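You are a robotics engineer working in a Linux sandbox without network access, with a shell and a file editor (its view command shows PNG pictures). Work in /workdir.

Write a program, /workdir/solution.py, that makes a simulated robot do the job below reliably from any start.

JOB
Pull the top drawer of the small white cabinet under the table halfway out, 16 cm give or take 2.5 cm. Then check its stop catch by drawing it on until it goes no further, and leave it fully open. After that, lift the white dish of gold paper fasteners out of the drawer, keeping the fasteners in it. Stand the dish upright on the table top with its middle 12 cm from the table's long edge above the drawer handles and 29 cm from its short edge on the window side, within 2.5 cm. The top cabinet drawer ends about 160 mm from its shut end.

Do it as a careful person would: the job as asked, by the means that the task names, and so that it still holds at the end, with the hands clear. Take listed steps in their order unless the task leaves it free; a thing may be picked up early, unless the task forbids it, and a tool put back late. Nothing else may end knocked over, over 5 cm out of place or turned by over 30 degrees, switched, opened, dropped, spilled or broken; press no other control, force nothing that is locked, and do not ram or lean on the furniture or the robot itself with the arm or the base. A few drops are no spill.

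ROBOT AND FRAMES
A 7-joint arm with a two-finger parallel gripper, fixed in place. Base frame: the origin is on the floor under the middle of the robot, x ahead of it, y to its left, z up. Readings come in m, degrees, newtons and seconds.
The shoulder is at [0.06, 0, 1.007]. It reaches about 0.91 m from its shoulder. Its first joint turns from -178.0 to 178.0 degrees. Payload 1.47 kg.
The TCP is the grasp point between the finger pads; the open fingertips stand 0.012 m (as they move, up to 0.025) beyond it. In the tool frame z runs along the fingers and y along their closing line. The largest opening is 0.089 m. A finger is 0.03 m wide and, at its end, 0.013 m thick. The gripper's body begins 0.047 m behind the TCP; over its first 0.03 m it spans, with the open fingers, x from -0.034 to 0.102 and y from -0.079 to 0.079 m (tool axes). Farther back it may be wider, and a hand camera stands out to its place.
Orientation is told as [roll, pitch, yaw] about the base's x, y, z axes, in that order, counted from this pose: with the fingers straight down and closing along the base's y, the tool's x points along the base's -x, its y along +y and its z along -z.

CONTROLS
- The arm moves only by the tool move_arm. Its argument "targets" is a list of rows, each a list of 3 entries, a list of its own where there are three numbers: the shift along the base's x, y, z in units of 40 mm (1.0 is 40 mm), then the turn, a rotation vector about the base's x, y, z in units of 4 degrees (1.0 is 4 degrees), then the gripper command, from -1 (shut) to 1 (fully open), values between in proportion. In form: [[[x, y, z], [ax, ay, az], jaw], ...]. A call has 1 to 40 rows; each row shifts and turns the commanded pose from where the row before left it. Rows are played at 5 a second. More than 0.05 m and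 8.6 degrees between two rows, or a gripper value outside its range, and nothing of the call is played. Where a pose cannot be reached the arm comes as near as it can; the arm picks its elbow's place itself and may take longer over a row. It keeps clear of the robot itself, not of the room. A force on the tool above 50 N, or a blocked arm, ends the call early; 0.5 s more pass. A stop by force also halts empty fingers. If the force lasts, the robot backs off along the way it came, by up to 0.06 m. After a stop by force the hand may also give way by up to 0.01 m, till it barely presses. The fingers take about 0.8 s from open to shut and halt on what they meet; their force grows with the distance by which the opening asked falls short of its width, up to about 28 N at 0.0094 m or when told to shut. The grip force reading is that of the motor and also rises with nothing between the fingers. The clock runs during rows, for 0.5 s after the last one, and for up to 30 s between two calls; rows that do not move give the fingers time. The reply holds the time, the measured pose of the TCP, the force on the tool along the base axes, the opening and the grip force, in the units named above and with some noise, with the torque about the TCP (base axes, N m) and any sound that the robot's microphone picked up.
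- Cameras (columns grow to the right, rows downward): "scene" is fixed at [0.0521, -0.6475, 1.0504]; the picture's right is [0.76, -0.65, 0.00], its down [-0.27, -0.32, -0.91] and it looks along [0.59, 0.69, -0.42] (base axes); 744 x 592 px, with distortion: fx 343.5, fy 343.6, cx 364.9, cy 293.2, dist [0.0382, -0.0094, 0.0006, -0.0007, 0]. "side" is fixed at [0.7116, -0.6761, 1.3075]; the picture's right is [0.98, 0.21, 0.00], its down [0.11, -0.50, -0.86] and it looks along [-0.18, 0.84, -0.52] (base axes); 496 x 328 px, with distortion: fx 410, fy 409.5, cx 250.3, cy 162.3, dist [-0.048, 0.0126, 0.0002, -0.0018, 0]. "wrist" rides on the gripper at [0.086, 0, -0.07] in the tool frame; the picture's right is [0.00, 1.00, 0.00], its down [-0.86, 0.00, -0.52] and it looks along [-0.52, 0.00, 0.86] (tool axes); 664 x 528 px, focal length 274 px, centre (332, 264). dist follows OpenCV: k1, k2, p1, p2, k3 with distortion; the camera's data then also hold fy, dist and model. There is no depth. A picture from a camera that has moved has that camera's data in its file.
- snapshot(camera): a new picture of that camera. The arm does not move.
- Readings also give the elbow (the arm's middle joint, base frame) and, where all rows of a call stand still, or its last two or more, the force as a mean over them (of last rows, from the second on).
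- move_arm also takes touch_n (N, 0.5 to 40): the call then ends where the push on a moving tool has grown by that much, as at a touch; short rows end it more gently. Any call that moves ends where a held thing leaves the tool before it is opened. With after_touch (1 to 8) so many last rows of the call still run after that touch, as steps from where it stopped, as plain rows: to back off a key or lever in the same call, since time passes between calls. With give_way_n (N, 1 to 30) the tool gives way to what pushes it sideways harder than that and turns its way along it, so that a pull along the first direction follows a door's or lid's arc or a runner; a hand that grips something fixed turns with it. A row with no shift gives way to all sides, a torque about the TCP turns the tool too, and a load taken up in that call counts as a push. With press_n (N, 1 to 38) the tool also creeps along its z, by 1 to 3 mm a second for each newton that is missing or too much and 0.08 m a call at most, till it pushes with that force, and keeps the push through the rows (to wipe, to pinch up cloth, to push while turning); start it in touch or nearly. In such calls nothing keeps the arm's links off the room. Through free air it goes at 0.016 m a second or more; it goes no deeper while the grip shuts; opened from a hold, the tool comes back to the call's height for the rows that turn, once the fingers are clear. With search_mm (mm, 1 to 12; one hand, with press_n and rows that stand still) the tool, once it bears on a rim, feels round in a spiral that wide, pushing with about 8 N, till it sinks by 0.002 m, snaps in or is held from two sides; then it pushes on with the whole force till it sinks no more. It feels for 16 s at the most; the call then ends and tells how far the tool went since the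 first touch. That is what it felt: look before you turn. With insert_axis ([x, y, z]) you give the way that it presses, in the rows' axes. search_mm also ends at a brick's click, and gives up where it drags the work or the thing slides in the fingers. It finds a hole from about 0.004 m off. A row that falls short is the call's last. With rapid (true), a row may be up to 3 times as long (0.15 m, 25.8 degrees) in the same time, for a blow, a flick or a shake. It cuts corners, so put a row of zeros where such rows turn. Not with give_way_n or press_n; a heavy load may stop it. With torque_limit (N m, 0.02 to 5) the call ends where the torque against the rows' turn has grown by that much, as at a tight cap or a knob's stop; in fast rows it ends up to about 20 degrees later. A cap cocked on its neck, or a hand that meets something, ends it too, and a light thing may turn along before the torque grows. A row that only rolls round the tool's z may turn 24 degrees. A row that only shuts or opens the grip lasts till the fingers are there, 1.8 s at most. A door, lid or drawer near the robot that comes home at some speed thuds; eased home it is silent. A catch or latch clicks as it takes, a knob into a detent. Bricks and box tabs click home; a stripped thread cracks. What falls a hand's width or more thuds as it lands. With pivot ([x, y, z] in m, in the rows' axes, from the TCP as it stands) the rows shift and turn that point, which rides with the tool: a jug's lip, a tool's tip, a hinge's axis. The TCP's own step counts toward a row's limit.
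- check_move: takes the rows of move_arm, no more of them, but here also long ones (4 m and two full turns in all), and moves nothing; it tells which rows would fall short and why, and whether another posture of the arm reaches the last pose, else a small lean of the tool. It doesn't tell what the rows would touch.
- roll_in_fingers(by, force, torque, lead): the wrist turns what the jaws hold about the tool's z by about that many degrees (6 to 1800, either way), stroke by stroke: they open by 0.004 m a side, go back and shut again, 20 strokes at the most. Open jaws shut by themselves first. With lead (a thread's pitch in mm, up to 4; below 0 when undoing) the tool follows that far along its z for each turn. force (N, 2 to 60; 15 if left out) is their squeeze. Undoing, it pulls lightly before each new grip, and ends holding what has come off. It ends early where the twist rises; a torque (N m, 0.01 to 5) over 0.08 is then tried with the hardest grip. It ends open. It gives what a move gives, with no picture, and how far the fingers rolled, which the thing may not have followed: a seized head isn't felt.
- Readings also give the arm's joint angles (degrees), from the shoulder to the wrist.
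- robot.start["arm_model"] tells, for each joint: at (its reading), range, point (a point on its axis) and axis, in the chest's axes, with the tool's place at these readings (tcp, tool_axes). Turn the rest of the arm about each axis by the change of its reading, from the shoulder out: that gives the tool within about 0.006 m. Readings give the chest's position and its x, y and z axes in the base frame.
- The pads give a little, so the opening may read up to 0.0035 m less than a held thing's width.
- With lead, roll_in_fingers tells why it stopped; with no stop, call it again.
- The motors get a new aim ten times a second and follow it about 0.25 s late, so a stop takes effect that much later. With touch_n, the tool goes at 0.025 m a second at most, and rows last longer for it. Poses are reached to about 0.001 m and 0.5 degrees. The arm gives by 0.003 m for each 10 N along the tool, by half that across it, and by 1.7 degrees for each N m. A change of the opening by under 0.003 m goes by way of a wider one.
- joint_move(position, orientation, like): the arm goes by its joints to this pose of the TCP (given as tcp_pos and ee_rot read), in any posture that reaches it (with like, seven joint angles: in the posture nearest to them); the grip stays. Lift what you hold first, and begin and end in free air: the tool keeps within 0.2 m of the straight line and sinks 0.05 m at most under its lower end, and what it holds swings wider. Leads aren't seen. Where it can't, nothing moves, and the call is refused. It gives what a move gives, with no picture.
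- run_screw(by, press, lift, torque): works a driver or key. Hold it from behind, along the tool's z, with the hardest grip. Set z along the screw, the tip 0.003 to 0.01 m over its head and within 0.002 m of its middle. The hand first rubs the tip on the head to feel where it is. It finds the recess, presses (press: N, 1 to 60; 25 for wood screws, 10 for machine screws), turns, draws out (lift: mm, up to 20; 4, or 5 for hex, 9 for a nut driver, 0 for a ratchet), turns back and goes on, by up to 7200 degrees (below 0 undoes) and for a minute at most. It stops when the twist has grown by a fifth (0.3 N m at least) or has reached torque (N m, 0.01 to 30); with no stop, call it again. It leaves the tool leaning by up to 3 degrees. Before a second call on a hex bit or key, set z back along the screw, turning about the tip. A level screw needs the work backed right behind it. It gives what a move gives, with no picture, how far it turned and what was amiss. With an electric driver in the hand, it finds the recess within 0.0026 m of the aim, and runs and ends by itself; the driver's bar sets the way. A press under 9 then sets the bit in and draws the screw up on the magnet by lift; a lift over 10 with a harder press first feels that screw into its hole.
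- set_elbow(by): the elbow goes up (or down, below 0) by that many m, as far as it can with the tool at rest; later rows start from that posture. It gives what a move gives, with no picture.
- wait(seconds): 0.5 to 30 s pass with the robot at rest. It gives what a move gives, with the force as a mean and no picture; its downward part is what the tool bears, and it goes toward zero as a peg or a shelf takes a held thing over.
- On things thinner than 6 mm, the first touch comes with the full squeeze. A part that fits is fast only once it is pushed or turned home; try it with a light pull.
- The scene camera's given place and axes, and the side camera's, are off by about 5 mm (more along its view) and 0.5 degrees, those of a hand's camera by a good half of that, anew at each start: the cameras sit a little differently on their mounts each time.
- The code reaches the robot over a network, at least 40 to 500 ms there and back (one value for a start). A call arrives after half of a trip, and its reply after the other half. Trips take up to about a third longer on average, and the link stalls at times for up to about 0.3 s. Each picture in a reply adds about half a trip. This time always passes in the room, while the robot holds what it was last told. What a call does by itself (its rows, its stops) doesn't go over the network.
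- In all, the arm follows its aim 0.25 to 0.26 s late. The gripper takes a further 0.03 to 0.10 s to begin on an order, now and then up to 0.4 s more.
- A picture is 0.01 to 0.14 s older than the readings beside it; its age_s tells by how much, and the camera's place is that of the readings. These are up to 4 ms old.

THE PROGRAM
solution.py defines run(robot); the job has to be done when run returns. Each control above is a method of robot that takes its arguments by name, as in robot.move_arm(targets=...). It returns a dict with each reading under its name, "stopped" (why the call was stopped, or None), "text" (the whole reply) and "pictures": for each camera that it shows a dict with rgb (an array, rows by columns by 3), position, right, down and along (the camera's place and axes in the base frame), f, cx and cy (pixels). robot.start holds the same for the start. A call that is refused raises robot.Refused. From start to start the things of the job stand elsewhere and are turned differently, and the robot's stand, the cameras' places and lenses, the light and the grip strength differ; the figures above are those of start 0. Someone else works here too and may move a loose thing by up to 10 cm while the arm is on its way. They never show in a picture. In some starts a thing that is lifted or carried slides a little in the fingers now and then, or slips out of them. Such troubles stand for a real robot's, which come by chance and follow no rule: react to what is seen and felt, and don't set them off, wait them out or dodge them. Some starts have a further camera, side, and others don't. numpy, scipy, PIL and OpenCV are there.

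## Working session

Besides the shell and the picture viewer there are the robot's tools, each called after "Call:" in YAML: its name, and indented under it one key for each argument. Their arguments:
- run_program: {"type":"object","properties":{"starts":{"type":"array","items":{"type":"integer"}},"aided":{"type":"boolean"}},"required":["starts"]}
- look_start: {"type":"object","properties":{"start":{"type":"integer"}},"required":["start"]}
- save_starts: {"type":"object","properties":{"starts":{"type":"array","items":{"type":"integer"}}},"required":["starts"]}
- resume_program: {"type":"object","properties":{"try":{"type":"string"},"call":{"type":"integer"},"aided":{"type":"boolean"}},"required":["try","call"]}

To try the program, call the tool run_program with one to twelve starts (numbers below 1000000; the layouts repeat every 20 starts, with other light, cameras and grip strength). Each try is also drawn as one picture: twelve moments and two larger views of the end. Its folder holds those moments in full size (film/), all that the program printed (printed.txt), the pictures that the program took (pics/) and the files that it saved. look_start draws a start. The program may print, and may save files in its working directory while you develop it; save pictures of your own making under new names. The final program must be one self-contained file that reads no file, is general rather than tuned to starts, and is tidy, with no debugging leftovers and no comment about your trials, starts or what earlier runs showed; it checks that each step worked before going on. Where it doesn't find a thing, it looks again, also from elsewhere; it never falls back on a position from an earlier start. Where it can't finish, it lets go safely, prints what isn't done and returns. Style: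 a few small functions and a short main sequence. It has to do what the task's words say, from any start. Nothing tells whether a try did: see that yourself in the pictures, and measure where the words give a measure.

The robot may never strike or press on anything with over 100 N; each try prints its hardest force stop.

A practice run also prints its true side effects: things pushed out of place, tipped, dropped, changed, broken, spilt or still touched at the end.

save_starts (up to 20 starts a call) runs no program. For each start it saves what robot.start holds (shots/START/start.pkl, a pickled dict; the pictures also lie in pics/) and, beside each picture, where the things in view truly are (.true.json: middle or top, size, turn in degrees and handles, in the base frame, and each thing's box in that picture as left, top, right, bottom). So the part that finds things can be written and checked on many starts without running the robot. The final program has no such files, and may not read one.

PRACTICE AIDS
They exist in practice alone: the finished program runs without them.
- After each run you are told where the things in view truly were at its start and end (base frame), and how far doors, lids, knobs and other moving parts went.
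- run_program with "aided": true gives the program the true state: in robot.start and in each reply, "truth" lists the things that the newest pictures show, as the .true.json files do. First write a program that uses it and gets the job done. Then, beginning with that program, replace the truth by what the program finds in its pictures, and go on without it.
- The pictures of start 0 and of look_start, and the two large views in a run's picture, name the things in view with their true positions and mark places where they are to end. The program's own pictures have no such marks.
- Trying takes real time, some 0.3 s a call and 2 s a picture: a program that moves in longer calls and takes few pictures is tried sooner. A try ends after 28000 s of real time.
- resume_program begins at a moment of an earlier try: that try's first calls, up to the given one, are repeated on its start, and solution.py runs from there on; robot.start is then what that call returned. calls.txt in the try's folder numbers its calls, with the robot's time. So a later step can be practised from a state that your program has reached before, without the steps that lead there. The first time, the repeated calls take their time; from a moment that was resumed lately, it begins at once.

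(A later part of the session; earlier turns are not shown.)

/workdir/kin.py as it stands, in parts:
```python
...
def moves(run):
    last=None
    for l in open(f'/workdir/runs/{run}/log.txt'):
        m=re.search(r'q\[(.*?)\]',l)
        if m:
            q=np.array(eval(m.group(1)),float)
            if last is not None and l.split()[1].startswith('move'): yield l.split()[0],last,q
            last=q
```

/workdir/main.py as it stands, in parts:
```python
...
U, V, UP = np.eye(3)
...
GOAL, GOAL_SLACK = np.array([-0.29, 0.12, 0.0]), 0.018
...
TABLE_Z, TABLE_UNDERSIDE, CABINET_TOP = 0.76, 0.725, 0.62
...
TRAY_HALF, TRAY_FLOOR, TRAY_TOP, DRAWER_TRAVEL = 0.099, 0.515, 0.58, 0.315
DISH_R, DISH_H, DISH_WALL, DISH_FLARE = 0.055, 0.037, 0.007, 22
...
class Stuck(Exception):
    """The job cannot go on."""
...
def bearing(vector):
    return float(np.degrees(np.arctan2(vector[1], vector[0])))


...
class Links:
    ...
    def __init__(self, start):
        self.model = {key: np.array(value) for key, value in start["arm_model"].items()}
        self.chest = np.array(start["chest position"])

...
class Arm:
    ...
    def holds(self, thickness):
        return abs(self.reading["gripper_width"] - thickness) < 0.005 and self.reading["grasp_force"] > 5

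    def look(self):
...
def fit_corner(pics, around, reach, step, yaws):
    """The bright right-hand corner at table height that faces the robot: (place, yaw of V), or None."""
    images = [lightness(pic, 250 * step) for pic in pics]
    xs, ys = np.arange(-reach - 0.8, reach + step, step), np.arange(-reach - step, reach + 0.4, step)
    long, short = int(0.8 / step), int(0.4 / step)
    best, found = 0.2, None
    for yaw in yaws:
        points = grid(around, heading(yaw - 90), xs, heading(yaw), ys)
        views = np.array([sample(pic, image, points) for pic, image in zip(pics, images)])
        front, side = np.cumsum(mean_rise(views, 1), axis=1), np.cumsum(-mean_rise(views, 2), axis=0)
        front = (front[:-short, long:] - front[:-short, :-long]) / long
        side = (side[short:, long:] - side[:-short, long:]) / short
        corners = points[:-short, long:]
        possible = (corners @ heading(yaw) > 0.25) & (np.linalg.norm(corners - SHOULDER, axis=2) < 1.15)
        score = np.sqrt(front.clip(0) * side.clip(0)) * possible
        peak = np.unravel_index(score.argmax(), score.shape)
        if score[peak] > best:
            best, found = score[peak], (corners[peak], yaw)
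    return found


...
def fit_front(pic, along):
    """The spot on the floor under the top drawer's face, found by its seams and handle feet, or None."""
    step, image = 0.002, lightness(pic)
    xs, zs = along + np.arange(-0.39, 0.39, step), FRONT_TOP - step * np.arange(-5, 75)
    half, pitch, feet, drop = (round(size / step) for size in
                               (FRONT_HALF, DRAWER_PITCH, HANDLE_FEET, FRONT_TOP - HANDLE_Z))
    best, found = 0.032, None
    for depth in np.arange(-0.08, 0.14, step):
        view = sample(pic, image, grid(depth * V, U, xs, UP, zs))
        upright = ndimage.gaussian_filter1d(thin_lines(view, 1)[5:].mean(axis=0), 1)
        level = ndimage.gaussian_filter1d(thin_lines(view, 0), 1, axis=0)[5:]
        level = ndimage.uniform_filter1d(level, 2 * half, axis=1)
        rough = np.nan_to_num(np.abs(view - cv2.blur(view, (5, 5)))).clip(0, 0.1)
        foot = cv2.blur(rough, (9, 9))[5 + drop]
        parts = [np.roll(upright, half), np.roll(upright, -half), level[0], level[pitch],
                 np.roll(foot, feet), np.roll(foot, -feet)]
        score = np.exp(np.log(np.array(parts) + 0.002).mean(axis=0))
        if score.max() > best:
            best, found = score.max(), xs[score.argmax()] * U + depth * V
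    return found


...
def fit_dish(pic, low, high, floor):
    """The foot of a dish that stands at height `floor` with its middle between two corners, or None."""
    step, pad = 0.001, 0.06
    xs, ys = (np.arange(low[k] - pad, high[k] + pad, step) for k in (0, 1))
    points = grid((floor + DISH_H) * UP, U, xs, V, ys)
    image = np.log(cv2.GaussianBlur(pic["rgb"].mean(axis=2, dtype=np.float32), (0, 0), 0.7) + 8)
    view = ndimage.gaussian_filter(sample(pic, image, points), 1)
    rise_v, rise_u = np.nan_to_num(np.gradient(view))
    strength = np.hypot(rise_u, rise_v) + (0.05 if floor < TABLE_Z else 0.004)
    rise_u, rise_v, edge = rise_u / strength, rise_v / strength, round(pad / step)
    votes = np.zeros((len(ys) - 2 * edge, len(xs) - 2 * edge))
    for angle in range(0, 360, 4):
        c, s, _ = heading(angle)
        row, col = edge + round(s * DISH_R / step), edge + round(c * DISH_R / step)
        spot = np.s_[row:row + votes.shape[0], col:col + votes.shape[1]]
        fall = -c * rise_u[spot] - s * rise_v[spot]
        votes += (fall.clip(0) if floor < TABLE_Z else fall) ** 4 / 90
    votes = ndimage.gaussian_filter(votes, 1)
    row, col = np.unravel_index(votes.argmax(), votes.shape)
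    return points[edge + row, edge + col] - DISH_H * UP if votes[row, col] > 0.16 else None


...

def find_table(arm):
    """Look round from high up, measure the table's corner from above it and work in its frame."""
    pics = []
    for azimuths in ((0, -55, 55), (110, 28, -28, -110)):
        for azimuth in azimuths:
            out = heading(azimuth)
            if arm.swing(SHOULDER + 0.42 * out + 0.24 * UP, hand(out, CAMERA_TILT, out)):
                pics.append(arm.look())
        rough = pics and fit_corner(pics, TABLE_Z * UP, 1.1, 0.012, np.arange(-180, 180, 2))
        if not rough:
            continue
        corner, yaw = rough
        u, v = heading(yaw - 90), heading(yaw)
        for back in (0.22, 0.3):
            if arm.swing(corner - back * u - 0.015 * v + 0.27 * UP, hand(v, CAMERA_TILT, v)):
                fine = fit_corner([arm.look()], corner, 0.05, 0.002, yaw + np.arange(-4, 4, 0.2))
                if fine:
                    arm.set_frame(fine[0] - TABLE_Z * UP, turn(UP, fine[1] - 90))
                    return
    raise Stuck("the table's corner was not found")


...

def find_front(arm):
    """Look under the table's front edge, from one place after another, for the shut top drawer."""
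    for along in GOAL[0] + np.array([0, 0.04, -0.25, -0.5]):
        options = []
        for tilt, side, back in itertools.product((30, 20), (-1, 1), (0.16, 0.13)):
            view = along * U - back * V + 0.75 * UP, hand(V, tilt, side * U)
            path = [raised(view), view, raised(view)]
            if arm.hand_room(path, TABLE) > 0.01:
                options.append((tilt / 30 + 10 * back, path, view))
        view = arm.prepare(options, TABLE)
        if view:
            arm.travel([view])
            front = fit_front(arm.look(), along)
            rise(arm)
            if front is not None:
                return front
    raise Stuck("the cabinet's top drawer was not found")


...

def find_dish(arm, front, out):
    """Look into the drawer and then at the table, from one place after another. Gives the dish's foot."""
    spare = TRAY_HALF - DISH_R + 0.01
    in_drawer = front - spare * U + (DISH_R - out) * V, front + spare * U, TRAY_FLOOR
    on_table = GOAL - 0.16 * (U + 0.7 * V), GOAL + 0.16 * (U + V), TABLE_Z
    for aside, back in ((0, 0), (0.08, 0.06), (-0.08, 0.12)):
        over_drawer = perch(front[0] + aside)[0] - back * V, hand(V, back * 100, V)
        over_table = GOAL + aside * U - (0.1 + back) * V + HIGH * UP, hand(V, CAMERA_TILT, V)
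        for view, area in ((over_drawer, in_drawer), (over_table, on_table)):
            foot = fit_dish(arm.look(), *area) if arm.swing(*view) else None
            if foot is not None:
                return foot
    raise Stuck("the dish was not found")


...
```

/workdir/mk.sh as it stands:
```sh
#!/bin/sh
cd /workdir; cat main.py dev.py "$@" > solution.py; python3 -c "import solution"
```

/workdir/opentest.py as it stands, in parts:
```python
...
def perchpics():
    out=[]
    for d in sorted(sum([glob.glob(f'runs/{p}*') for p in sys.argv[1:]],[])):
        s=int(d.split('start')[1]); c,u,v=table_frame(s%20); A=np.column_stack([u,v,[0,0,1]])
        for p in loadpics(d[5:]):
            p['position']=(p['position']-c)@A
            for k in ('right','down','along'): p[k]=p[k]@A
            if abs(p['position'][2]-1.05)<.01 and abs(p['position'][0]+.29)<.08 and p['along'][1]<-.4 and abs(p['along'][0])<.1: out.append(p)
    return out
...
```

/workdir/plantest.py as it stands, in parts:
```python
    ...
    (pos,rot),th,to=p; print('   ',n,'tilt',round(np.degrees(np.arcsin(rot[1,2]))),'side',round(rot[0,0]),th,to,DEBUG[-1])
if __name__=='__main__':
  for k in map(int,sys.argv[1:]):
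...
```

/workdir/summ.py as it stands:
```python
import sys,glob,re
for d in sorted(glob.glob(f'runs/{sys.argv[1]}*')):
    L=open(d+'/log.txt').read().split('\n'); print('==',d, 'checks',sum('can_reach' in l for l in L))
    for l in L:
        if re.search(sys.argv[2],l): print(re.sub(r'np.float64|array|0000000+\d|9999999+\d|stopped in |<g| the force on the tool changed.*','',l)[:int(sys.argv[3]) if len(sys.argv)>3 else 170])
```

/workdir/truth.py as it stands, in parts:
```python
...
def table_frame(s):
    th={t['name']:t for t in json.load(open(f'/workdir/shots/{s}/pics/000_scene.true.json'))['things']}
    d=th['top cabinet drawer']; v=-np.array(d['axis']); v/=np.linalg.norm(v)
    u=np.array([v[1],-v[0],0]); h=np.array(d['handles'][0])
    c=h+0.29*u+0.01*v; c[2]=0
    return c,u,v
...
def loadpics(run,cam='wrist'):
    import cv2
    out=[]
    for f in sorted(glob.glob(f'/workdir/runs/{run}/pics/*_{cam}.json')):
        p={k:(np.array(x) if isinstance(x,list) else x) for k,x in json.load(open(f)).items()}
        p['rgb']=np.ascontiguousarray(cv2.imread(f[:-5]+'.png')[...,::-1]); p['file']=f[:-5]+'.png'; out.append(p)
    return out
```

Call:
run_program:
  starts: [41,43,50,54,58]
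  aided: true

```text
start 41: the program ran to its end; ended at 217 s after 93 calls; force stops 0; side effects: none; picture: runs/019_start41/film.png
truly, at the start (base frame, m): top cabinet drawer middle [0.705, 0.197, 0.537], slid to 0.0 (shut 0.0, open 0.315); right front of the table top [0.714, 0.12, 0.76], turned -45.0 degrees
truly, at the end (base frame, m): top cabinet drawer middle [0.483, -0.026, 0.537], slid to 0.3149 (shut 0.0, open 0.315); bead dish middle [0.687, 0.177, 0.778], turned 20.0 degrees; right front of the table top [0.714, 0.12, 0.76], turned -45.0 degrees; paper fastener middle [0.683, 0.164, 0.772], turned 20.0 degrees; paper fastener middle [0.675, 0.187, 0.772], turned 20.0 degrees; paper fastener middle [0.698, 0.182, 0.772], turned 20.0 degrees; eraser middle [0.849, 0.014, 0.766], turned 25.0 degrees; stud pot middle [0.676, 0.416, 0.769], turned -45.0 degrees; gift tag middle [0.817, 0.343, 0.761], turned -39.0 degrees; embossing folder middle [0.929, 0.251, 0.822], turned to -0.0 degrees (shut 0.0, open 100.0); press bed middle [0.937, 0.258, 0.816], slid to 0.0 (shut 0.0, open 0.172); stud pot lid middle [0.75, 0.412, 0.764], turned -45.0 degrees
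truly, parts that move: top cabinet drawer slides from 0 (shut) to 315 (open) mm: 0 at the start, 0 to 315 on the way, 314.9 at the end; embossing folder turns from 0 (shut) to 100 (open) degrees: -0 at the start, -0 to -0 on the way, -0 at the end; press bed slides from 0 (shut) to 172 (open) mm: 0 at the start, 0 to 0 on the way, 0 at the end; second cabinet drawer slides from 0 (shut) to 315 (open) mm: 0 at the start, 0 to 0 on the way, 0 at the end; third cabinet drawer slides from 0 (shut) to 315 (open) mm: 0 at the start, 0 to 0 on the way, 0 at the end; fourth cabinet drawer slides from 0 (shut) to 315 (open) mm: 0 at the start, 0 to 0 on the way, 0 at the end; fifth cabinet drawer slides from 0 (shut) to 315 (open) mm: 0 at the start, 0 to 0 on the way, 0 at the end; tweezers leaf turns from 0 (shut) to 5 (open) degrees: -0 at the start, -0 to -0 on the way, -0 at the end

start 43: the program ran to its end; ended at 150 s after 74 calls; force stops 0; side effects: none; picture: runs/019_start43/film.png
truly, at the start (base frame, m): top cabinet drawer middle [0.741, 0.232, 0.537], slid to 0.0 (shut 0.0, open 0.315); right front of the table top [0.749, 0.156, 0.76], turned -45.0 degrees; eraser middle [0.884, 0.05, 0.766], turned 25.0 degrees
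truly, at the end (base frame, m): top cabinet drawer middle [0.518, 0.009, 0.537], slid to 0.315 (shut 0.0, open 0.315); bead dish middle [0.72, 0.21, 0.778], turned 17.0 degrees; right front of the table top [0.749, 0.156, 0.76], turned -45.0 degrees; paper fastener middle [0.716, 0.196, 0.772], turned 17.0 degrees; paper fastener middle [0.709, 0.219, 0.772], turned 17.0 degrees; paper fastener middle [0.732, 0.213, 0.772], turned 17.0 degrees; eraser middle [0.884, 0.05, 0.766], turned 25.0 degrees; gift tag middle [0.852, 0.379, 0.761], turned -39.0 degrees; embossing folder middle [0.964, 0.286, 0.822], turned to -0.0 degrees (shut 0.0, open 100.0); stud pot middle [0.711, 0.451, 0.769], turned -45.0 degrees; press bed middle [0.972, 0.294, 0.816], slid to 0.0 (shut 0.0, open 0.172); stud pot lid middle [0.785, 0.448, 0.764], turned -45.0 degrees
truly, parts that move: top cabinet drawer slides from 0 (shut) to 315 (open) mm: 0 at the start, 0 to 315 on the way, 315 at the end; embossing folder turns from 0 (shut) to 100 (open) degrees: -0 at the start, -0 to -0 on the way, -0 at the end; press bed slides from 0 (shut) to 172 (open) mm: 0 at the start, 0 to 0 on the way, 0 at the end; second cabinet drawer slides from 0 (shut) to 315 (open) mm: 0 at the start, 0 to 0 on the way, 0 at the end; third cabinet drawer slides from 0 (shut) to 315 (open) mm: 0 at the start, 0 to 0 on the way, 0 at the end; fourth cabinet drawer slides from 0 (shut) to 315 (open) mm: 0 at the start, 0 to 0 on the way, 0 at the end; fifth cabinet drawer slides from 0 (shut) to 315 (open) mm: 0 at the start, 0 to 0 on the way, 0 at the end; tweezers leaf turns from 0 (shut) to 5 (open) degrees: -0 at the start, -0 to -0 on the way, -0 at the end

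start 50: the program ran to its end; ended at 178 s after 92 calls; force stops 0; side effects: none; picture: runs/019_start50/film.png
truly, at the start (base frame, m): top cabinet drawer middle [0.67, 0.232, 0.537], slid to 0.0 (shut 0.0, open 0.315); right front of the table top [0.679, 0.156, 0.76], turned -45.0 degrees; eraser middle [0.813, 0.05, 0.766], turned 25.0 degrees
truly, at the end (base frame, m): top cabinet drawer middle [0.447, 0.009, 0.537], slid to 0.315 (shut 0.0, open 0.315); bead dish middle [0.653, 0.214, 0.778], turned -39.0 degrees; right front of the table top [0.679, 0.156, 0.76], turned -45.0 degrees; paper fastener middle [0.639, 0.21, 0.772], turned -39.0 degrees; paper fastener middle [0.662, 0.207, 0.772], turned -39.0 degrees; paper fastener middle [0.654, 0.229, 0.772], turned -39.0 degrees; eraser middle [0.813, 0.05, 0.766], turned 25.0 degrees; gift tag middle [0.781, 0.379, 0.761], turned -39.0 degrees; embossing folder middle [0.894, 0.286, 0.822], turned to -0.0 degrees (shut 0.0, open 100.0); stud pot middle [0.64, 0.451, 0.769], turned -45.0 degrees; press bed middle [0.901, 0.294, 0.816], slid to 0.0 (shut 0.0, open 0.172); stud pot lid middle [0.715, 0.447, 0.764], turned -45.0 degrees
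truly, parts that move: top cabinet drawer slides from 0 (shut) to 315 (open) mm: 0 at the start, 0 to 315 on the way, 315 at the end; embossing folder turns from 0 (shut) to 100 (open) degrees: -0 at the start, -0 to -0 on the way, -0 at the end; press bed slides from 0 (shut) to 172 (open) mm: 0 at the start, 0 to 0 on the way, 0 at the end; second cabinet drawer slides from 0 (shut) to 315 (open) mm: 0 at the start, 0 to 0 on the way, 0 at the end; third cabinet drawer slides from 0 (shut) to 315 (open) mm: 0 at the start, 0 to 0 on the way, 0 at the end; fourth cabinet drawer slides from 0 (shut) to 315 (open) mm: 0 at the start, 0 to 0 on the way, 0 at the end; fifth cabinet drawer slides from 0 (shut) to 315 (open) mm: 0 at the start, 0 to 0 on the way, 0 at the end; press crank turns from 0 (shut) to 1080 (open) degrees: 0 at the start, 0 to 0 on the way, 0 at the end

start 54: the program ran to its end; ended at 240 s after 111 calls; force stops 0; side effects: none; picture: runs/019_start54/film.png
truly, at the start (base frame, m): top cabinet drawer middle [0.705, 0.267, 0.537], slid to 0.0 (shut 0.0, open 0.315); right front of the table top [0.714, 0.191, 0.76], turned -45.0 degrees
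truly, at the end (base frame, m): top cabinet drawer middle [0.483, 0.044, 0.537], slid to 0.315 (shut 0.0, open 0.315); bead dish middle [0.688, 0.253, 0.778], turned -66.0 degrees; right front of the table top [0.714, 0.191, 0.76], turned -45.0 degrees; paper fastener middle [0.674, 0.256, 0.772], turned -67.0 degrees; paper fastener middle [0.692, 0.242, 0.772], turned -67.0 degrees; paper fastener middle [0.696, 0.265, 0.772], turned -67.0 degrees; eraser middle [0.848, 0.085, 0.766], turned 25.0 degrees; gift tag middle [0.817, 0.414, 0.761], turned -39.0 degrees; stud pot middle [0.676, 0.486, 0.769], turned -45.0 degrees; embossing folder middle [0.929, 0.321, 0.822], turned to -0.0 degrees (shut 0.0, open 100.0); press bed middle [0.937, 0.329, 0.816], slid to 0.0 (shut 0.0, open 0.172); stud pot lid middle [0.75, 0.483, 0.764], turned -45.0 degrees
truly, parts that move: top cabinet drawer slides from 0 (shut) to 315 (open) mm: 0 at the start, 0 to 315 on the way, 315 at the end; embossing folder turns from 0 (shut) to 100 (open) degrees: -0 at the start, -0 to -0 on the way, -0 at the end; press bed slides from 0 (shut) to 172 (open) mm: 0 at the start, 0 to 0 on the way, 0 at the end; second cabinet drawer slides from 0 (shut) to 315 (open) mm: 0 at the start, 0 to 0 on the way, 0 at the end; third cabinet drawer slides from 0 (shut) to 315 (open) mm: 0 at the start, 0 to 0 on the way, 0 at the end; fourth cabinet drawer slides from 0 (shut) to 315 (open) mm: 0 at the start, 0 to 0 on the way, 0 at the end; fifth cabinet drawer slides from 0 (shut) to 315 (open) mm: 0 at the start, 0 to 0 on the way, 0 at the end; tweezers leaf turns from 0 (shut) to 5 (open) degrees: -0 at the start, -0 to -0 on the way, -0 at the end

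start 58: the program ran to its end; ended at 157 s after 74 calls; force stops 0; side effects: none; picture: runs/019_start58/film.png
truly, at the start (base frame, m): top cabinet drawer middle [0.741, 0.303, 0.537], slid to 0.0 (shut 0.0, open 0.315); right front of the table top [0.749, 0.227, 0.76], turned -45.0 degrees
truly, at the end (base frame, m): top cabinet drawer middle [0.518, 0.08, 0.537], slid to 0.315 (shut 0.0, open 0.315); bead dish middle [0.725, 0.283, 0.778], turned 28.0 degrees; right front of the table top [0.749, 0.227, 0.76], turned -45.0 degrees; paper fastener middle [0.724, 0.267, 0.772], turned 33.0 degrees; paper fastener middle [0.713, 0.288, 0.772], turned 28.0 degrees; paper fastener middle [0.736, 0.286, 0.772], turned 27.0 degrees; eraser middle [0.884, 0.121, 0.766], turned 25.0 degrees; embossing folder middle [0.964, 0.357, 0.822], turned to -0.0 degrees (shut 0.0, open 100.0); gift tag middle [0.852, 0.449, 0.761], turned -39.0 degrees; stud pot middle [0.711, 0.522, 0.769], turned -45.0 degrees; press bed middle [0.972, 0.364, 0.816], slid to 0.0 (shut 0.0, open 0.172); stud pot lid middle [0.785, 0.518, 0.764], turned -45.0 degrees
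truly, parts that move: top cabinet drawer slides from 0 (shut) to 315 (open) mm: 0 at the start, 0 to 315 on the way, 315 at the end; embossing folder turns from 0 (shut) to 100 (open) degrees: -0 at the start, -0 to -0 on the way, -0 at the end; press bed slides from 0 (shut) to 172 (open) mm: 0 at the start, 0 to 0 on the way, 0 at the end; second cabinet drawer slides from 0 (shut) to 315 (open) mm: 0 at the start, 0 to 0 on the way, 0 at the end; third cabinet drawer slides from 0 (shut) to 315 (open) mm: 0 at the start, 0 to 0 on the way, 0 at the end; fourth cabinet drawer slides from 0 (shut) to 315 (open) mm: 0 at the start, 0 to 0 on the way, 0 at the end; fifth cabinet drawer slides from 0 (shut) to 315 (open) mm: 0 at the start, 0 to 0 on the way, 0 at the end; tweezers leaf turns from 0 (shut) to 5 (open) degrees: -0 at the start, -0 to -0 on the way, -0 at the end
```

```bash
cd /workdir && python3 summ.py 019 'take_dish|carry_dish|fit_dish|plan_carry ->' 200 | sed 's/ q\[[^]]*\]//; s/<move_dish//' | grep -v 'move<travel\|look<take' | grep -v 'set_jaws.*w0.03' | cut -c1-140 | awk '/carry_dish/{n++; if(n>2) next} /plan_carry/{n=0} {print}'
```

```text
== runs/019_start41 checks 5
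   fit_dish -> [-0.293      -0.20051967  0.515     ]
   plan_carry -> Grip(azimuth=105, lean=3, side=-1)
   fit_dish -> [-0.286      -0.19651967  0.515     ]
57 move<take_dish t142.9 p[-0.2997, -0.1499, 0.5582] F[-0.1, -0.2, 0.3] w0.0343/0.0 {'touch_n': 3} 
58 set_jaws<take_dish t145.3 p[-0.2994, -0.1503, 0.56] F[0.3, -0.8, 4.7] w0.012/27.6  
   fit_dish -> [-0.293      -0.19651967  0.515     ]
   plan_carry -> Grip(azimuth=120, lean=3, side=-1)
   fit_dish -> [-0.287      -0.19251967  0.515     ]
75 move<take_dish t182.5 p[-0.3114, -0.1513, 0.5595] F[-0.4, 0.2, -0.7] w0.0339/0.0 {'touch_n': 3} 
76 set_jaws<take_dish t184.7 p[-0.3105, -0.1514, 0.5615] F[-0.8, -0.8, 3.9] w0.0108/27.8  
77 move<carry_dish t186.6 p[-0.3121, -0.1482, 0.5801] F[0.3, -0.4, -1.2] w0.0063/27.7  
78 move<carry_dish t190.5 p[-0.3119, -0.1482, 0.834] F[0.1, 0.5, -0.9] w0.0061/27.6  
   fit_dish -> None
   fit_dish -> [-0.288  0.12   0.76 ]
== runs/019_start43 checks 4
   fit_dish -> [-0.289      -0.19143817  0.515     ]
   plan_carry -> Grip(azimuth=120, lean=3, side=-1)
   fit_dish -> [-0.291      -0.19043817  0.515     ]
57 move<take_dish t121.6 p[-0.3152, -0.1493, 0.5585] F[-0.1, 0.1, 0.2] w0.0336/0.1 {'touch_n': 3} 
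58 set_jaws<take_dish t123.5 p[-0.3144, -0.1494, 0.5608] F[0.1, -0.3, 4.9] w0.0112/27.7  
59 move<carry_dish t125.1 p[-0.3158, -0.1464, 0.5794] F[-0.6, -0.1, 0.0] w0.0067/27.9  
60 move<carry_dish t128.6 p[-0.3163, -0.1469, 0.834] F[0.6, -0.4, -0.4] w0.0067/27.8  
   fit_dish -> None
   fit_dish -> [-0.287  0.118  0.76 ]
== runs/019_start50 checks 5
   fit_dish -> [-0.291      -0.09808678  0.515     ]
   plan_carry -> Grip(azimuth=300, lean=3, side=1)
   fit_dish -> [-0.289      -0.09908678  0.515     ]
57 move<take_dish t118.9 p[-0.265, -0.1405, 0.5579] F[0.1, -0.4, -0.4] w0.0345/0.2 {'touch_n': 3} 
58 set_jaws<take_dish t120.8 p[-0.2649, -0.1398, 0.5595] F[-0.4, -0.4, 2.8] w0.0121/20.6  
   fit_dish -> [-0.289      -0.09808678  0.515     ]
   plan_carry -> Grip(azimuth=300, lean=3, side=1)
   fit_dish -> [-0.288      -0.09808678  0.515     ]
75 move<take_dish t150.1 p[-0.2654, -0.1384, 0.5588] F[-0.4, -0.3, -0.3] w0.0337/0.0 {'touch_n': 3} 
76 set_jaws<take_dish t152.0 p[-0.2654, -0.1379, 0.5603] F[-0.7, -0.1, 2.5] w0.0116/20.6  
77 move<carry_dish t153.6 p[-0.2627, -0.1479, 0.5786] F[-0.4, -1.3, -0.1] w0.0069/20.9  
78 move<carry_dish t157.0 p[-0.2623, -0.1551, 0.8362] F[-0.1, 1.2, -0.9] w0.0069/20.8  
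   fit_dish -> None
   fit_dish -> [-0.29   0.122  0.76 ]
== runs/019_start54 checks 6
   fit_dish -> [-0.288      -0.10380394  0.515     ]
   plan_carry -> Grip(azimuth=300, lean=3, side=1)
   fit_dish -> [-0.288      -0.10480394  0.515     ]
57 move<take_dish t135.7 p[-0.2642, -0.1462, 0.5576] F[-0.2, -0.9, 0.6] w0.0344/0.0 {'touch_n': 3} 
58 set_jaws<take_dish t137.7 p[-0.2641, -0.1453, 0.5592] F[0.1, -0.3, 4.2] w0.0122/19.6  
   fit_dish -> [-0.288      -0.10480394  0.515     ]
   plan_carry -> Grip(azimuth=300, lean=3, side=1)
   fit_dish -> [-0.287      -0.10480394  0.515     ]
75 move<take_dish t171.0 p[-0.2628, -0.1459, 0.5577] F[-1.1, -1.0, -0.2] w0.0334/0.0 {'touch_n': 3} 
76 set_jaws<take_dish t173.1 p[-0.2627, -0.145, 0.5597] F[-0.6, -0.1, 3.8] w0.012/19.9  
   fit_dish -> [-0.286      -0.10380394  0.515     ]
   plan_carry -> Grip(azimuth=300, lean=3, side=1)
   fit_dish -> [-0.285      -0.10380394  0.515     ]
93 move<take_dish t206.4 p[-0.2615, -0.1444, 0.5578] F[-0.5, -0.5, -0.8] w0.0334/0.1 {'touch_n': 3} 
94 set_jaws<take_dish t208.4 p[-0.2614, -0.1436, 0.5595] F[-0.4, -0.1, 3.0] w0.0118/19.5  
95 move<carry_dish t210.3 p[-0.259, -0.1501, 0.5793] F[-0.6, 0.3, -1.0] w0.0065/20.3  
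96 move<carry_dish t213.9 p[-0.2601, -0.1537, 0.8336] F[-0.8, -0.1, -1.3] w0.0065/19.7  
   fit_dish -> None
   fit_dish -> [-0.29   0.125  0.76 ]
== runs/019_start58 checks 4
   fit_dish -> [-0.289      -0.20979345  0.515     ]
   plan_carry -> Grip(azimuth=120, lean=3, side=-1)
   fit_dish -> [-0.286      -0.21179345  0.515     ]
57 move<take_dish t127.0 p[-0.31, -0.1697, 0.5574] F[0.4, 0.1, -0.1] w0.0341/0.2 {'touch_n': 3} 
58 set_jaws<take_dish t128.9 p[-0.3097, -0.17, 0.559] F[-0.1, -0.8, 2.8] w0.011/21.5  
59 move<carry_dish t130.6 p[-0.3119, -0.1592, 0.5791] F[-0.0, 0.7, -1.2] w0.0065/20.6  
60 move<carry_dish t134.2 p[-0.3108, -0.1506, 0.8347] F[0.1, -0.3, -0.8] w0.0065/20.6  
   fit_dish -> None
   fit_dish -> [-0.287  0.122  0.76 ]
```

```bash
cd /workdir && python3 - <<'E'
s=open('main.py').read()
s=s.replace('''        return abs(self.reading["gripper_width"] - thickness) < 0.005 and self.reading["grasp_force"] > 5
''','''        """Whether the jaws squeeze something this thick; held slantwise, it reads thicker."""
        return -0.005 < self.reading["gripper_width"] - thickness < 0.008 and self.reading["grasp_force"] > 5
''')
open('main.py','w').write(s)
E
cat > stressC.py <<'E'


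# ---- fault injection: give up in the middle of the carry
_run2 = run
def run(robot):
    q = robot.start["pictures"]["wrist"]["rgb"].sum()
    k = 1 + int(q) % 3
    c0 = carry_dish
    def c(arm, up, across):
        if c0(arm, (up + across)[:k], []):
            raise Stuck(f"injected after {k} legs")
        return False
    globals().update(carry_dish=c)
    _run2(robot)
E
./mk.sh stressC.py
```

```text
(no output)
```

Call:
run_program:
  starts: [44,45,48,51]
  aided: true

```text
start 44: the program ran to its end; ended at 131 s after 62 calls; force stops 0; side effects: none; picture: runs/020_start44/film.png
truly, at the start (base frame, m): top cabinet drawer middle [0.31, 0.638, 0.537], slid to 0.0 (shut 0.0, open 0.315); right front of the table top [0.37, 0.59, 0.76], turned 0.0 degrees; stud pot middle [0.134, 0.772, 0.769], turned 0.0 degrees
truly, at the end (base frame, m): top cabinet drawer middle [0.31, 0.323, 0.537], slid to 0.315 (shut 0.0, open 0.315); bead dish middle [0.313, 0.373, 0.534], turned -2.0 degrees; right front of the table top [0.37, 0.59, 0.76], turned 0.0 degrees; paper fastener middle [0.325, 0.372, 0.528], turned -2.0 degrees; paper fastener middle [0.305, 0.361, 0.528], turned -2.0 degrees; paper fastener middle [0.306, 0.385, 0.528], turned -2.0 degrees; second cabinet drawer middle [0.31, 0.638, 0.441], slid to 0.0 (shut 0.0, open 0.315); eraser middle [0.54, 0.61, 0.766], turned 70.0 degrees; third cabinet drawer middle [0.31, 0.638, 0.345], slid to 0.0 (shut 0.0, open 0.315)
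truly, parts that move: top cabinet drawer slides from 0 (shut) to 315 (open) mm: 0 at the start, 0 to 315 on the way, 315 at the end; embossing folder turns from 0 (shut) to 100 (open) degrees: -0 at the start, -0 to -0 on the way, -0 at the end; press bed slides from 0 (shut) to 172 (open) mm: 0 at the start, 0 to 0 on the way, 0 at the end; second cabinet drawer slides from 0 (shut) to 315 (open) mm: 0 at the start, 0 to 0 on the way, 0 at the end; third cabinet drawer slides from 0 (shut) to 315 (open) mm: 0 at the start, 0 to 0 on the way, 0 at the end; fourth cabinet drawer slides from 0 (shut) to 315 (open) mm: 0 at the start, 0 to 0 on the way, 0 at the end; fifth cabinet drawer slides from 0 (shut) to 315 (open) mm: 0 at the start, 0 to 0 on the way, 0 at the end
Not done: standing the dish on the table (injected after 1 legs).

start 45: the program ran to its end; ended at 123 s after 62 calls; force stops 0; side effects: none; picture: runs/020_start45/film.png
truly, at the start (base frame, m): top cabinet drawer middle [0.762, -0.069, 0.537], slid to 0.0 (shut 0.0, open 0.315); right front of the table top [0.686, -0.078, 0.76], turned -135.0 degrees; eraser middle [0.58, -0.212, 0.766], turned -65.0 degrees
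truly, at the end (base frame, m): top cabinet drawer middle [0.539, 0.154, 0.537], slid to 0.315 (shut 0.0, open 0.315); bead dish middle [0.623, 0.073, 0.534], turned -132.0 degrees; right front of the table top [0.686, -0.078, 0.76], turned -135.0 degrees; paper fastener middle [0.619, 0.087, 0.528], turned -132.0 degrees; paper fastener middle [0.615, 0.065, 0.528], turned -132.0 degrees; paper fastener middle [0.638, 0.072, 0.528], turned -132.0 degrees; second cabinet drawer middle [0.762, -0.069, 0.441], slid to 0.0 (shut 0.0, open 0.315); third cabinet drawer middle [0.762, -0.069, 0.345], slid to 0.0 (shut 0.0, open 0.315); eraser middle [0.58, -0.212, 0.766], turned -65.0 degrees; fourth cabinet drawer middle [0.762, -0.069, 0.249], slid to 0.0 (shut 0.0, open 0.315)
truly, parts that move: top cabinet drawer slides from 0 (shut) to 315 (open) mm: 0 at the start, 0 to 315 on the way, 315 at the end; embossing folder turns from 0 (shut) to 100 (open) degrees: -0 at the start, -0 to -0 on the way, -0 at the end; press bed slides from 0 (shut) to 172 (open) mm: 0 at the start, 0 to 0 on the way, 0 at the end; second cabinet drawer slides from 0 (shut) to 315 (open) mm: 0 at the start, 0 to 0 on the way, 0 at the end; third cabinet drawer slides from 0 (shut) to 315 (open) mm: 0 at the start, 0 to 0 on the way, 0 at the end; fourth cabinet drawer slides from 0 (shut) to 315 (open) mm: 0 at the start, 0 to 0 on the way, 0 at the end; fifth cabinet drawer slides from 0 (shut) to 315 (open) mm: 0 at the start, 0 to 0 on the way, 0 at the end
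Not done: standing the dish on the table (injected after 1 legs).

start 48: the program ran to its end; ended at 141 s after 64 calls; force stops 0; side effects: none; picture: runs/020_start48/film.png
truly, at the start (base frame, m): top cabinet drawer middle [0.31, 0.688, 0.537], slid to 0.0 (shut 0.0, open 0.315); right front of the table top [0.37, 0.64, 0.76], turned 0.0 degrees
truly, at the end (base frame, m): top cabinet drawer middle [0.31, 0.373, 0.537], slid to 0.315 (shut 0.0, open 0.315); bead dish middle [0.329, 0.69, 0.778], turned 3.0 degrees; right front of the table top [0.37, 0.64, 0.76], turned 0.0 degrees; paper fastener middle [0.321, 0.679, 0.772], turned 5.0 degrees; paper fastener middle [0.32, 0.704, 0.772], turned 4.0 degrees; paper fastener middle [0.34, 0.692, 0.772], turned 5.0 degrees; stud pot middle [0.134, 0.822, 0.769], turned 0.0 degrees; gift tag middle [0.285, 0.87, 0.761], turned 6.0 degrees; stud pot lid middle [0.189, 0.872, 0.764], turned 0.0 degrees; embossing folder middle [0.43, 0.884, 0.822], turned to -0.0 degrees (shut 0.0, open 100.0); eraser middle [0.54, 0.66, 0.766], turned 70.0 degrees; press bed middle [0.43, 0.895, 0.816], slid to 0.0 (shut 0.0, open 0.172); tweezers leaf middle [0.023, 0.858, 0.767], turned to -0.0 degrees (shut 0.0, open 5.0); gift tag middle [0.285, 0.975, 0.761], turned -4.0 degrees; tweezers middle [0.014, 0.858, 0.767], turned 55.0 degrees; embossing press middle [0.43, 0.98, 0.818], turned 0.0 degrees
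truly, parts that move: top cabinet drawer slides from 0 (shut) to 315 (open) mm: 0 at the start, 0 to 315 on the way, 315 at the end; embossing folder turns from 0 (shut) to 100 (open) degrees: -0 at the start, -0 to -0 on the way, -0 at the end; press bed slides from 0 (shut) to 172 (open) mm: 0 at the start, 0 to 0 on the way, 0 at the end; second cabinet drawer slides from 0 (shut) to 315 (open) mm: 0 at the start, 0 to 0 on the way, 0 at the end; third cabinet drawer slides from 0 (shut) to 315 (open) mm: 0 at the start, 0 to 0 on the way, 0 at the end; fourth cabinet drawer slides from 0 (shut) to 315 (open) mm: 0 at the start, 0 to 0 on the way, 0 at the end; fifth cabinet drawer slides from 0 (shut) to 315 (open) mm: 0 at the start, 0 to 0 on the way, 0 at the end; tweezers leaf turns from 0 (shut) to 5 (open) degrees: -0 at the start, -0 to -0 on the way, -0 at the end
Not done: standing the dish on the table (injected after 2 legs).

start 51: the program ran to its end; ended at 138 s after 65 calls; force stops 0; side effects: none; picture: runs/020_start51/film.png
truly, at the start (base frame, m): top cabinet drawer middle [0.705, 0.267, 0.537], slid to 0.0 (shut 0.0, open 0.315); right front of the table top [0.714, 0.191, 0.76], turned -45.0 degrees
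truly, at the end (base frame, m): top cabinet drawer middle [0.483, 0.044, 0.537], slid to 0.315 (shut 0.0, open 0.315); bead dish middle [0.669, 0.229, 0.778], turned -12.0 degrees; right front of the table top [0.714, 0.191, 0.76], turned -45.0 degrees; paper fastener middle [0.664, 0.242, 0.772], turned -12.0 degrees; paper fastener middle [0.681, 0.226, 0.772], turned -12.0 degrees; paper fastener middle [0.659, 0.218, 0.772], turned -12.0 degrees; stud pot middle [0.676, 0.486, 0.769], turned -45.0 degrees; gift tag middle [0.817, 0.414, 0.761], turned -39.0 degrees; stud pot lid middle [0.75, 0.483, 0.764], turned -45.0 degrees; embossing folder middle [0.929, 0.321, 0.822], turned to -0.0 degrees (shut 0.0, open 100.0); press bed middle [0.937, 0.329, 0.816], slid to 0.0 (shut 0.0, open 0.172); eraser middle [0.848, 0.085, 0.766], turned 25.0 degrees; tweezers leaf middle [0.623, 0.591, 0.767], turned to -0.0 degrees (shut 0.0, open 5.0); tweezers middle [0.617, 0.597, 0.767], turned 10.0 degrees; gift tag middle [0.891, 0.488, 0.761], turned -49.0 degrees; pick-up tool cap middle [0.569, 0.625, 0.768], turned 25.0 degrees
truly, parts that move: top cabinet drawer slides from 0 (shut) to 315 (open) mm: 0 at the start, 0 to 315 on the way, 315 at the end; embossing folder turns from 0 (shut) to 100 (open) degrees: -0 at the start, -0 to -0 on the way, -0 at the end; press bed slides from 0 (shut) to 172 (open) mm: 0 at the start, 0 to 0 on the way, 0 at the end; second cabinet drawer slides from 0 (shut) to 315 (open) mm: 0 at the start, 0 to 0 on the way, 0 at the end; third cabinet drawer slides from 0 (shut) to 315 (open) mm: 0 at the start, 0 to 0 on the way, 0 at the end; fourth cabinet drawer slides from 0 (shut) to 315 (open) mm: 0 at the start, 0 to 0 on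 the way, 0 at the end; fifth cabinet drawer slides from 0 (shut) to 315 (open) mm: 0 at the start, 0 to 0 on the way, 0 at the end; tweezers leaf turns from 0 (shut) to 5 (open) degrees: -0 at the start, -0 to -0 on the way, -0 at the end
Not done: standing the dish on the table (injected after 3 legs).
```

```bash
cd /workdir && cat > margins.py <<'E'
import glob, sys, re, warnings
warnings.simplefilter('ignore')
from truth import *
src=open('main.py').read()
src=src.replace('''            best, found = score[peak], (corners[peak], yaw)
    return found''','''            best, found = score[peak], (corners[peak], yaw)
    S.append(best)
    return found''').replace('''        if score.max() > best:
            best, found = score.max(), xs[score.argmax()] * U + depth * V
''','''        ALL.append((depth, xs, score))
        if score.max() > best:
            best, found = score.max(), xs[score.argmax()] * U + depth * V
''').replace('''    return points[edge + row, edge + col] - DISH_H''','''    S.append(votes[row, col])
    return points[edge + row, edge + col] - DISH_H''')
S=[];ALL=[];exec(src)
def one(d):
    s=int(d.split('start')[1]); c,u,v=table_frame(s%20); A=np.column_stack([u,v,[0,0,1]]); R={}
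    P=loadpics(d[5:]); L=[l for l in open(d+'/log.txt') if re.match(r'\d+ look<',l) or l.startswith('   fit_dish')]
    who=[l.split()[1] for l in L if l[0]!=' ']; P=P[1:]; assert len(P)==len(who),(d,len(P),len(who))
    T=[p for p,w in zip(P,who) if 'find_table' in w]
    fit_corner(T[:3],TABLE_Z*UP,1.1,0.012,np.arange(-180,180,2)); R['rough']=S[-1]; R['nlook']=len(T)
    yaw=bearing(v); f=fit_corner(T[-1:],c+TABLE_Z*UP,0.05,0.002,yaw+np.arange(-4,4,.2)); R['fine']=S[-1]; R['cerr']=np.linalg.norm((f[0]-c)[:2])
    R['din']=[];R['dno']=[];R['near']=[];R['tab']=[]
    front=np.array([-.29,.028,0]); spare=TRAY_HALF-DISH_R+.01
    k=0
    for i,l in enumerate(L):
        if l[0]==' ': continue
        p=P[k]; w=who[k]; k+=1
        p['position']=(p['position']-c)@A
        for key in ('right','down','along'): p[key]=p[key]@A
        res=L[i+1] if i+1<len(L) and L[i+1][0]==' ' else None
        if 'find_front' in w:
            ALL.clear(); f=fit_front(p,-.29); sc=np.array([a[2] for a in ALL]); D=np.array([a[0] for a in ALL]); X=ALL[0][1]
            near=(np.abs(D-.028)<.014)[:,None]&(np.abs(X+.29)<.016)[None]; R['front']=sc[near].max(); R['ffalse']=sc[~near].max(); R['ferr']=np.linalg.norm(f-front)
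        elif res and 'take_dish' in w and 'None' not in res:
            ft=np.array(re.findall(r'-?\d+\.\d*(?:e-\d+)?',res),float); fit_dish(p,ft-.015,ft+.015,ft[2]); R['near'].append(S[-1])
        elif res and 'find_dish' in w:
            if p['along'][1]<-.3:
                fit_dish(p,front-spare*U+(DISH_R-.315)*V,front+spare*U,TRAY_FLOOR); R['dno' if 'None' in res else 'din'].append(S[-1])
            else:
                fit_dish(p,GOAL-0.16*(U+.7*V),GOAL+.16*(U+V),TABLE_Z); R['tab'].append(S[-1])
    return s,R
if __name__=='__main__':
    from multiprocessing import Pool
    ds=sorted(sum([glob.glob(f'runs/{p}*') for p in sys.argv[1:]],[]))
    Rs=Pool(4).map(one,ds)
    for key in Rs[0][1]:
        a=sorted((float(x),s) for s,R in Rs for x in np.atleast_1d(R.get(key,[])))
        print(key,'low',[(round(x,3),s) for x,s in a[:3]],'med %.3f'%a[len(a)//2][0],'high',[(round(x,3),s) for x,s in a[-3:]])
E
OMP_NUM_THREADS=1 python3 margins.py 013 016 017 019 020
```

```text
rough low [(0.308, 8), (0.318, 48), (0.338, 45)] med 0.402 high [(0.442, 2), (0.452, 35), (0.466, 32)]
nlook low [(4.0, 2), (4.0, 4), (4.0, 6)] med 4.000 high [(4.0, 56), (4.0, 57), (4.0, 58)]
fine low [(0.386, 7), (0.399, 56), (0.406, 25)] med 0.432 high [(0.444, 16), (0.446, 14), (0.448, 32)]
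cerr low [(0.0, 43), (0.002, 50), (0.002, 42)] med 0.003 high [(0.006, 40), (0.006, 41), (0.01, 44)]
din low [(0.241, 49), (0.245, 49), (0.261, 29)] med 0.363 high [(0.48, 21), (0.504, 56), (0.505, 56)]
dno low [(0.062, 25), (0.064, 29), (0.065, 53)] med 0.076 high [(0.089, 57), (0.091, 20), (0.093, 21)]
near low [(0.247, 44), (0.271, 51), (0.324, 21)] med 0.427 high [(0.504, 45), (0.504, 50), (0.626, 40)]
tab low [(0.367, 37), (0.472, 53), (0.474, 56)] med 0.578 high [(0.629, 20), (0.639, 6), (0.672, 14)]
front low [(0.044, 46), (0.046, 33), (0.046, 35)] med 0.054 high [(0.061, 45), (0.062, 4), (0.062, 40)]
ffalse low [(0.018, 35), (0.018, 33), (0.019, 49)] med 0.023 high [(0.026, 6), (0.026, 51), (0.027, 20)]
ferr low [(0.0, 7), (0.0, 49), (0.002, 8)] med 0.003 high [(0.006, 39), (0.007, 46), (0.009, 6)]
```

```bash
cd /workdir && cp main.py solution.py && python3 -c "import solution" && grep -n -i "debug\|truth\|open(\|print(\|trial\|layout" solution.py; awk 'length>120' solution.py | wc -l; sed -n 1,48p solution.py
```

```text
725:        print(f"Not done: {', '.join(left)} ({trouble}).")
0
"""Pull the cabinet's top drawer halfway out, then to its stop, and stand the dish in it on the table.

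Once the table is found, all work is done in the table's frame: the origin is on the floor under
the front corner on the window side, U runs along the front edge towards the window and V runs
into the table. All looking is done with the wrist camera.
"""
import itertools
from collections import namedtuple

import cv2
import numpy as np
from scipy import ndimage
from scipy.spatial.transform import Rotation

U, V, UP = np.eye(3)

# The job.
HALFWAY, HALFWAY_SLACK = 0.16, 0.015
GOAL, GOAL_SLACK = np.array([-0.29, 0.12, 0.0]), 0.018

# Sizes of the furniture and the dish (m, degrees).
TABLE_Z, TABLE_UNDERSIDE, CABINET_TOP = 0.76, 0.725, 0.62
FRONT_HALF, FRONT_TOP, FRONT_THICK, DRAWER_PITCH = 0.117, 0.598, 0.017, 0.096
HANDLE_Z, HANDLE_OUT, HANDLE_FEET, HANDLE_BAR = 0.552, 0.04, 0.056, 0.012
TRAY_HALF, TRAY_FLOOR, TRAY_TOP, DRAWER_TRAVEL = 0.099, 0.515, 0.58, 0.315
DISH_R, DISH_H, DISH_WALL, DISH_FLARE = 0.055, 0.037, 0.007, 22
TABLE = np.array([[(-2, 0, TABLE_UNDERSIDE), (0, 1, TABLE_Z)]])

# The robot.
SHOULDER = np.array([0.06, 0.0, 1.007])
FINGERS_DOWN = np.diag([-1.0, 1.0, -1.0])
WIDE, NARROW = 0.089, 0.034
CAMERA_TILT, LINK_R = 31, 0.045
STAND = np.array([[(-0.135, -0.127, 0.68), (0.165, 0.22, 0.74)], [(-0.07, -0.07, 0), (0.07, 0.07, 0.68)],
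                  [(0.005, -0.055, 0.74), (0.115, 0.055, 1.0)], [(-0.13, 0.145, 0.74), (-0.07, 0.205, 2)]])
HIGH, CARRY_Z = 0.98, TABLE_Z + 0.035

# A grip on the dish's rim: where round it, how far the hand leans outwards, and the camera's side.
Grip = namedtuple("Grip", "azimuth lean side")


class Stuck(Exception):
    """The job cannot go on."""


# ---------------------------------------------------------------- geometry

def heading(degrees):
```

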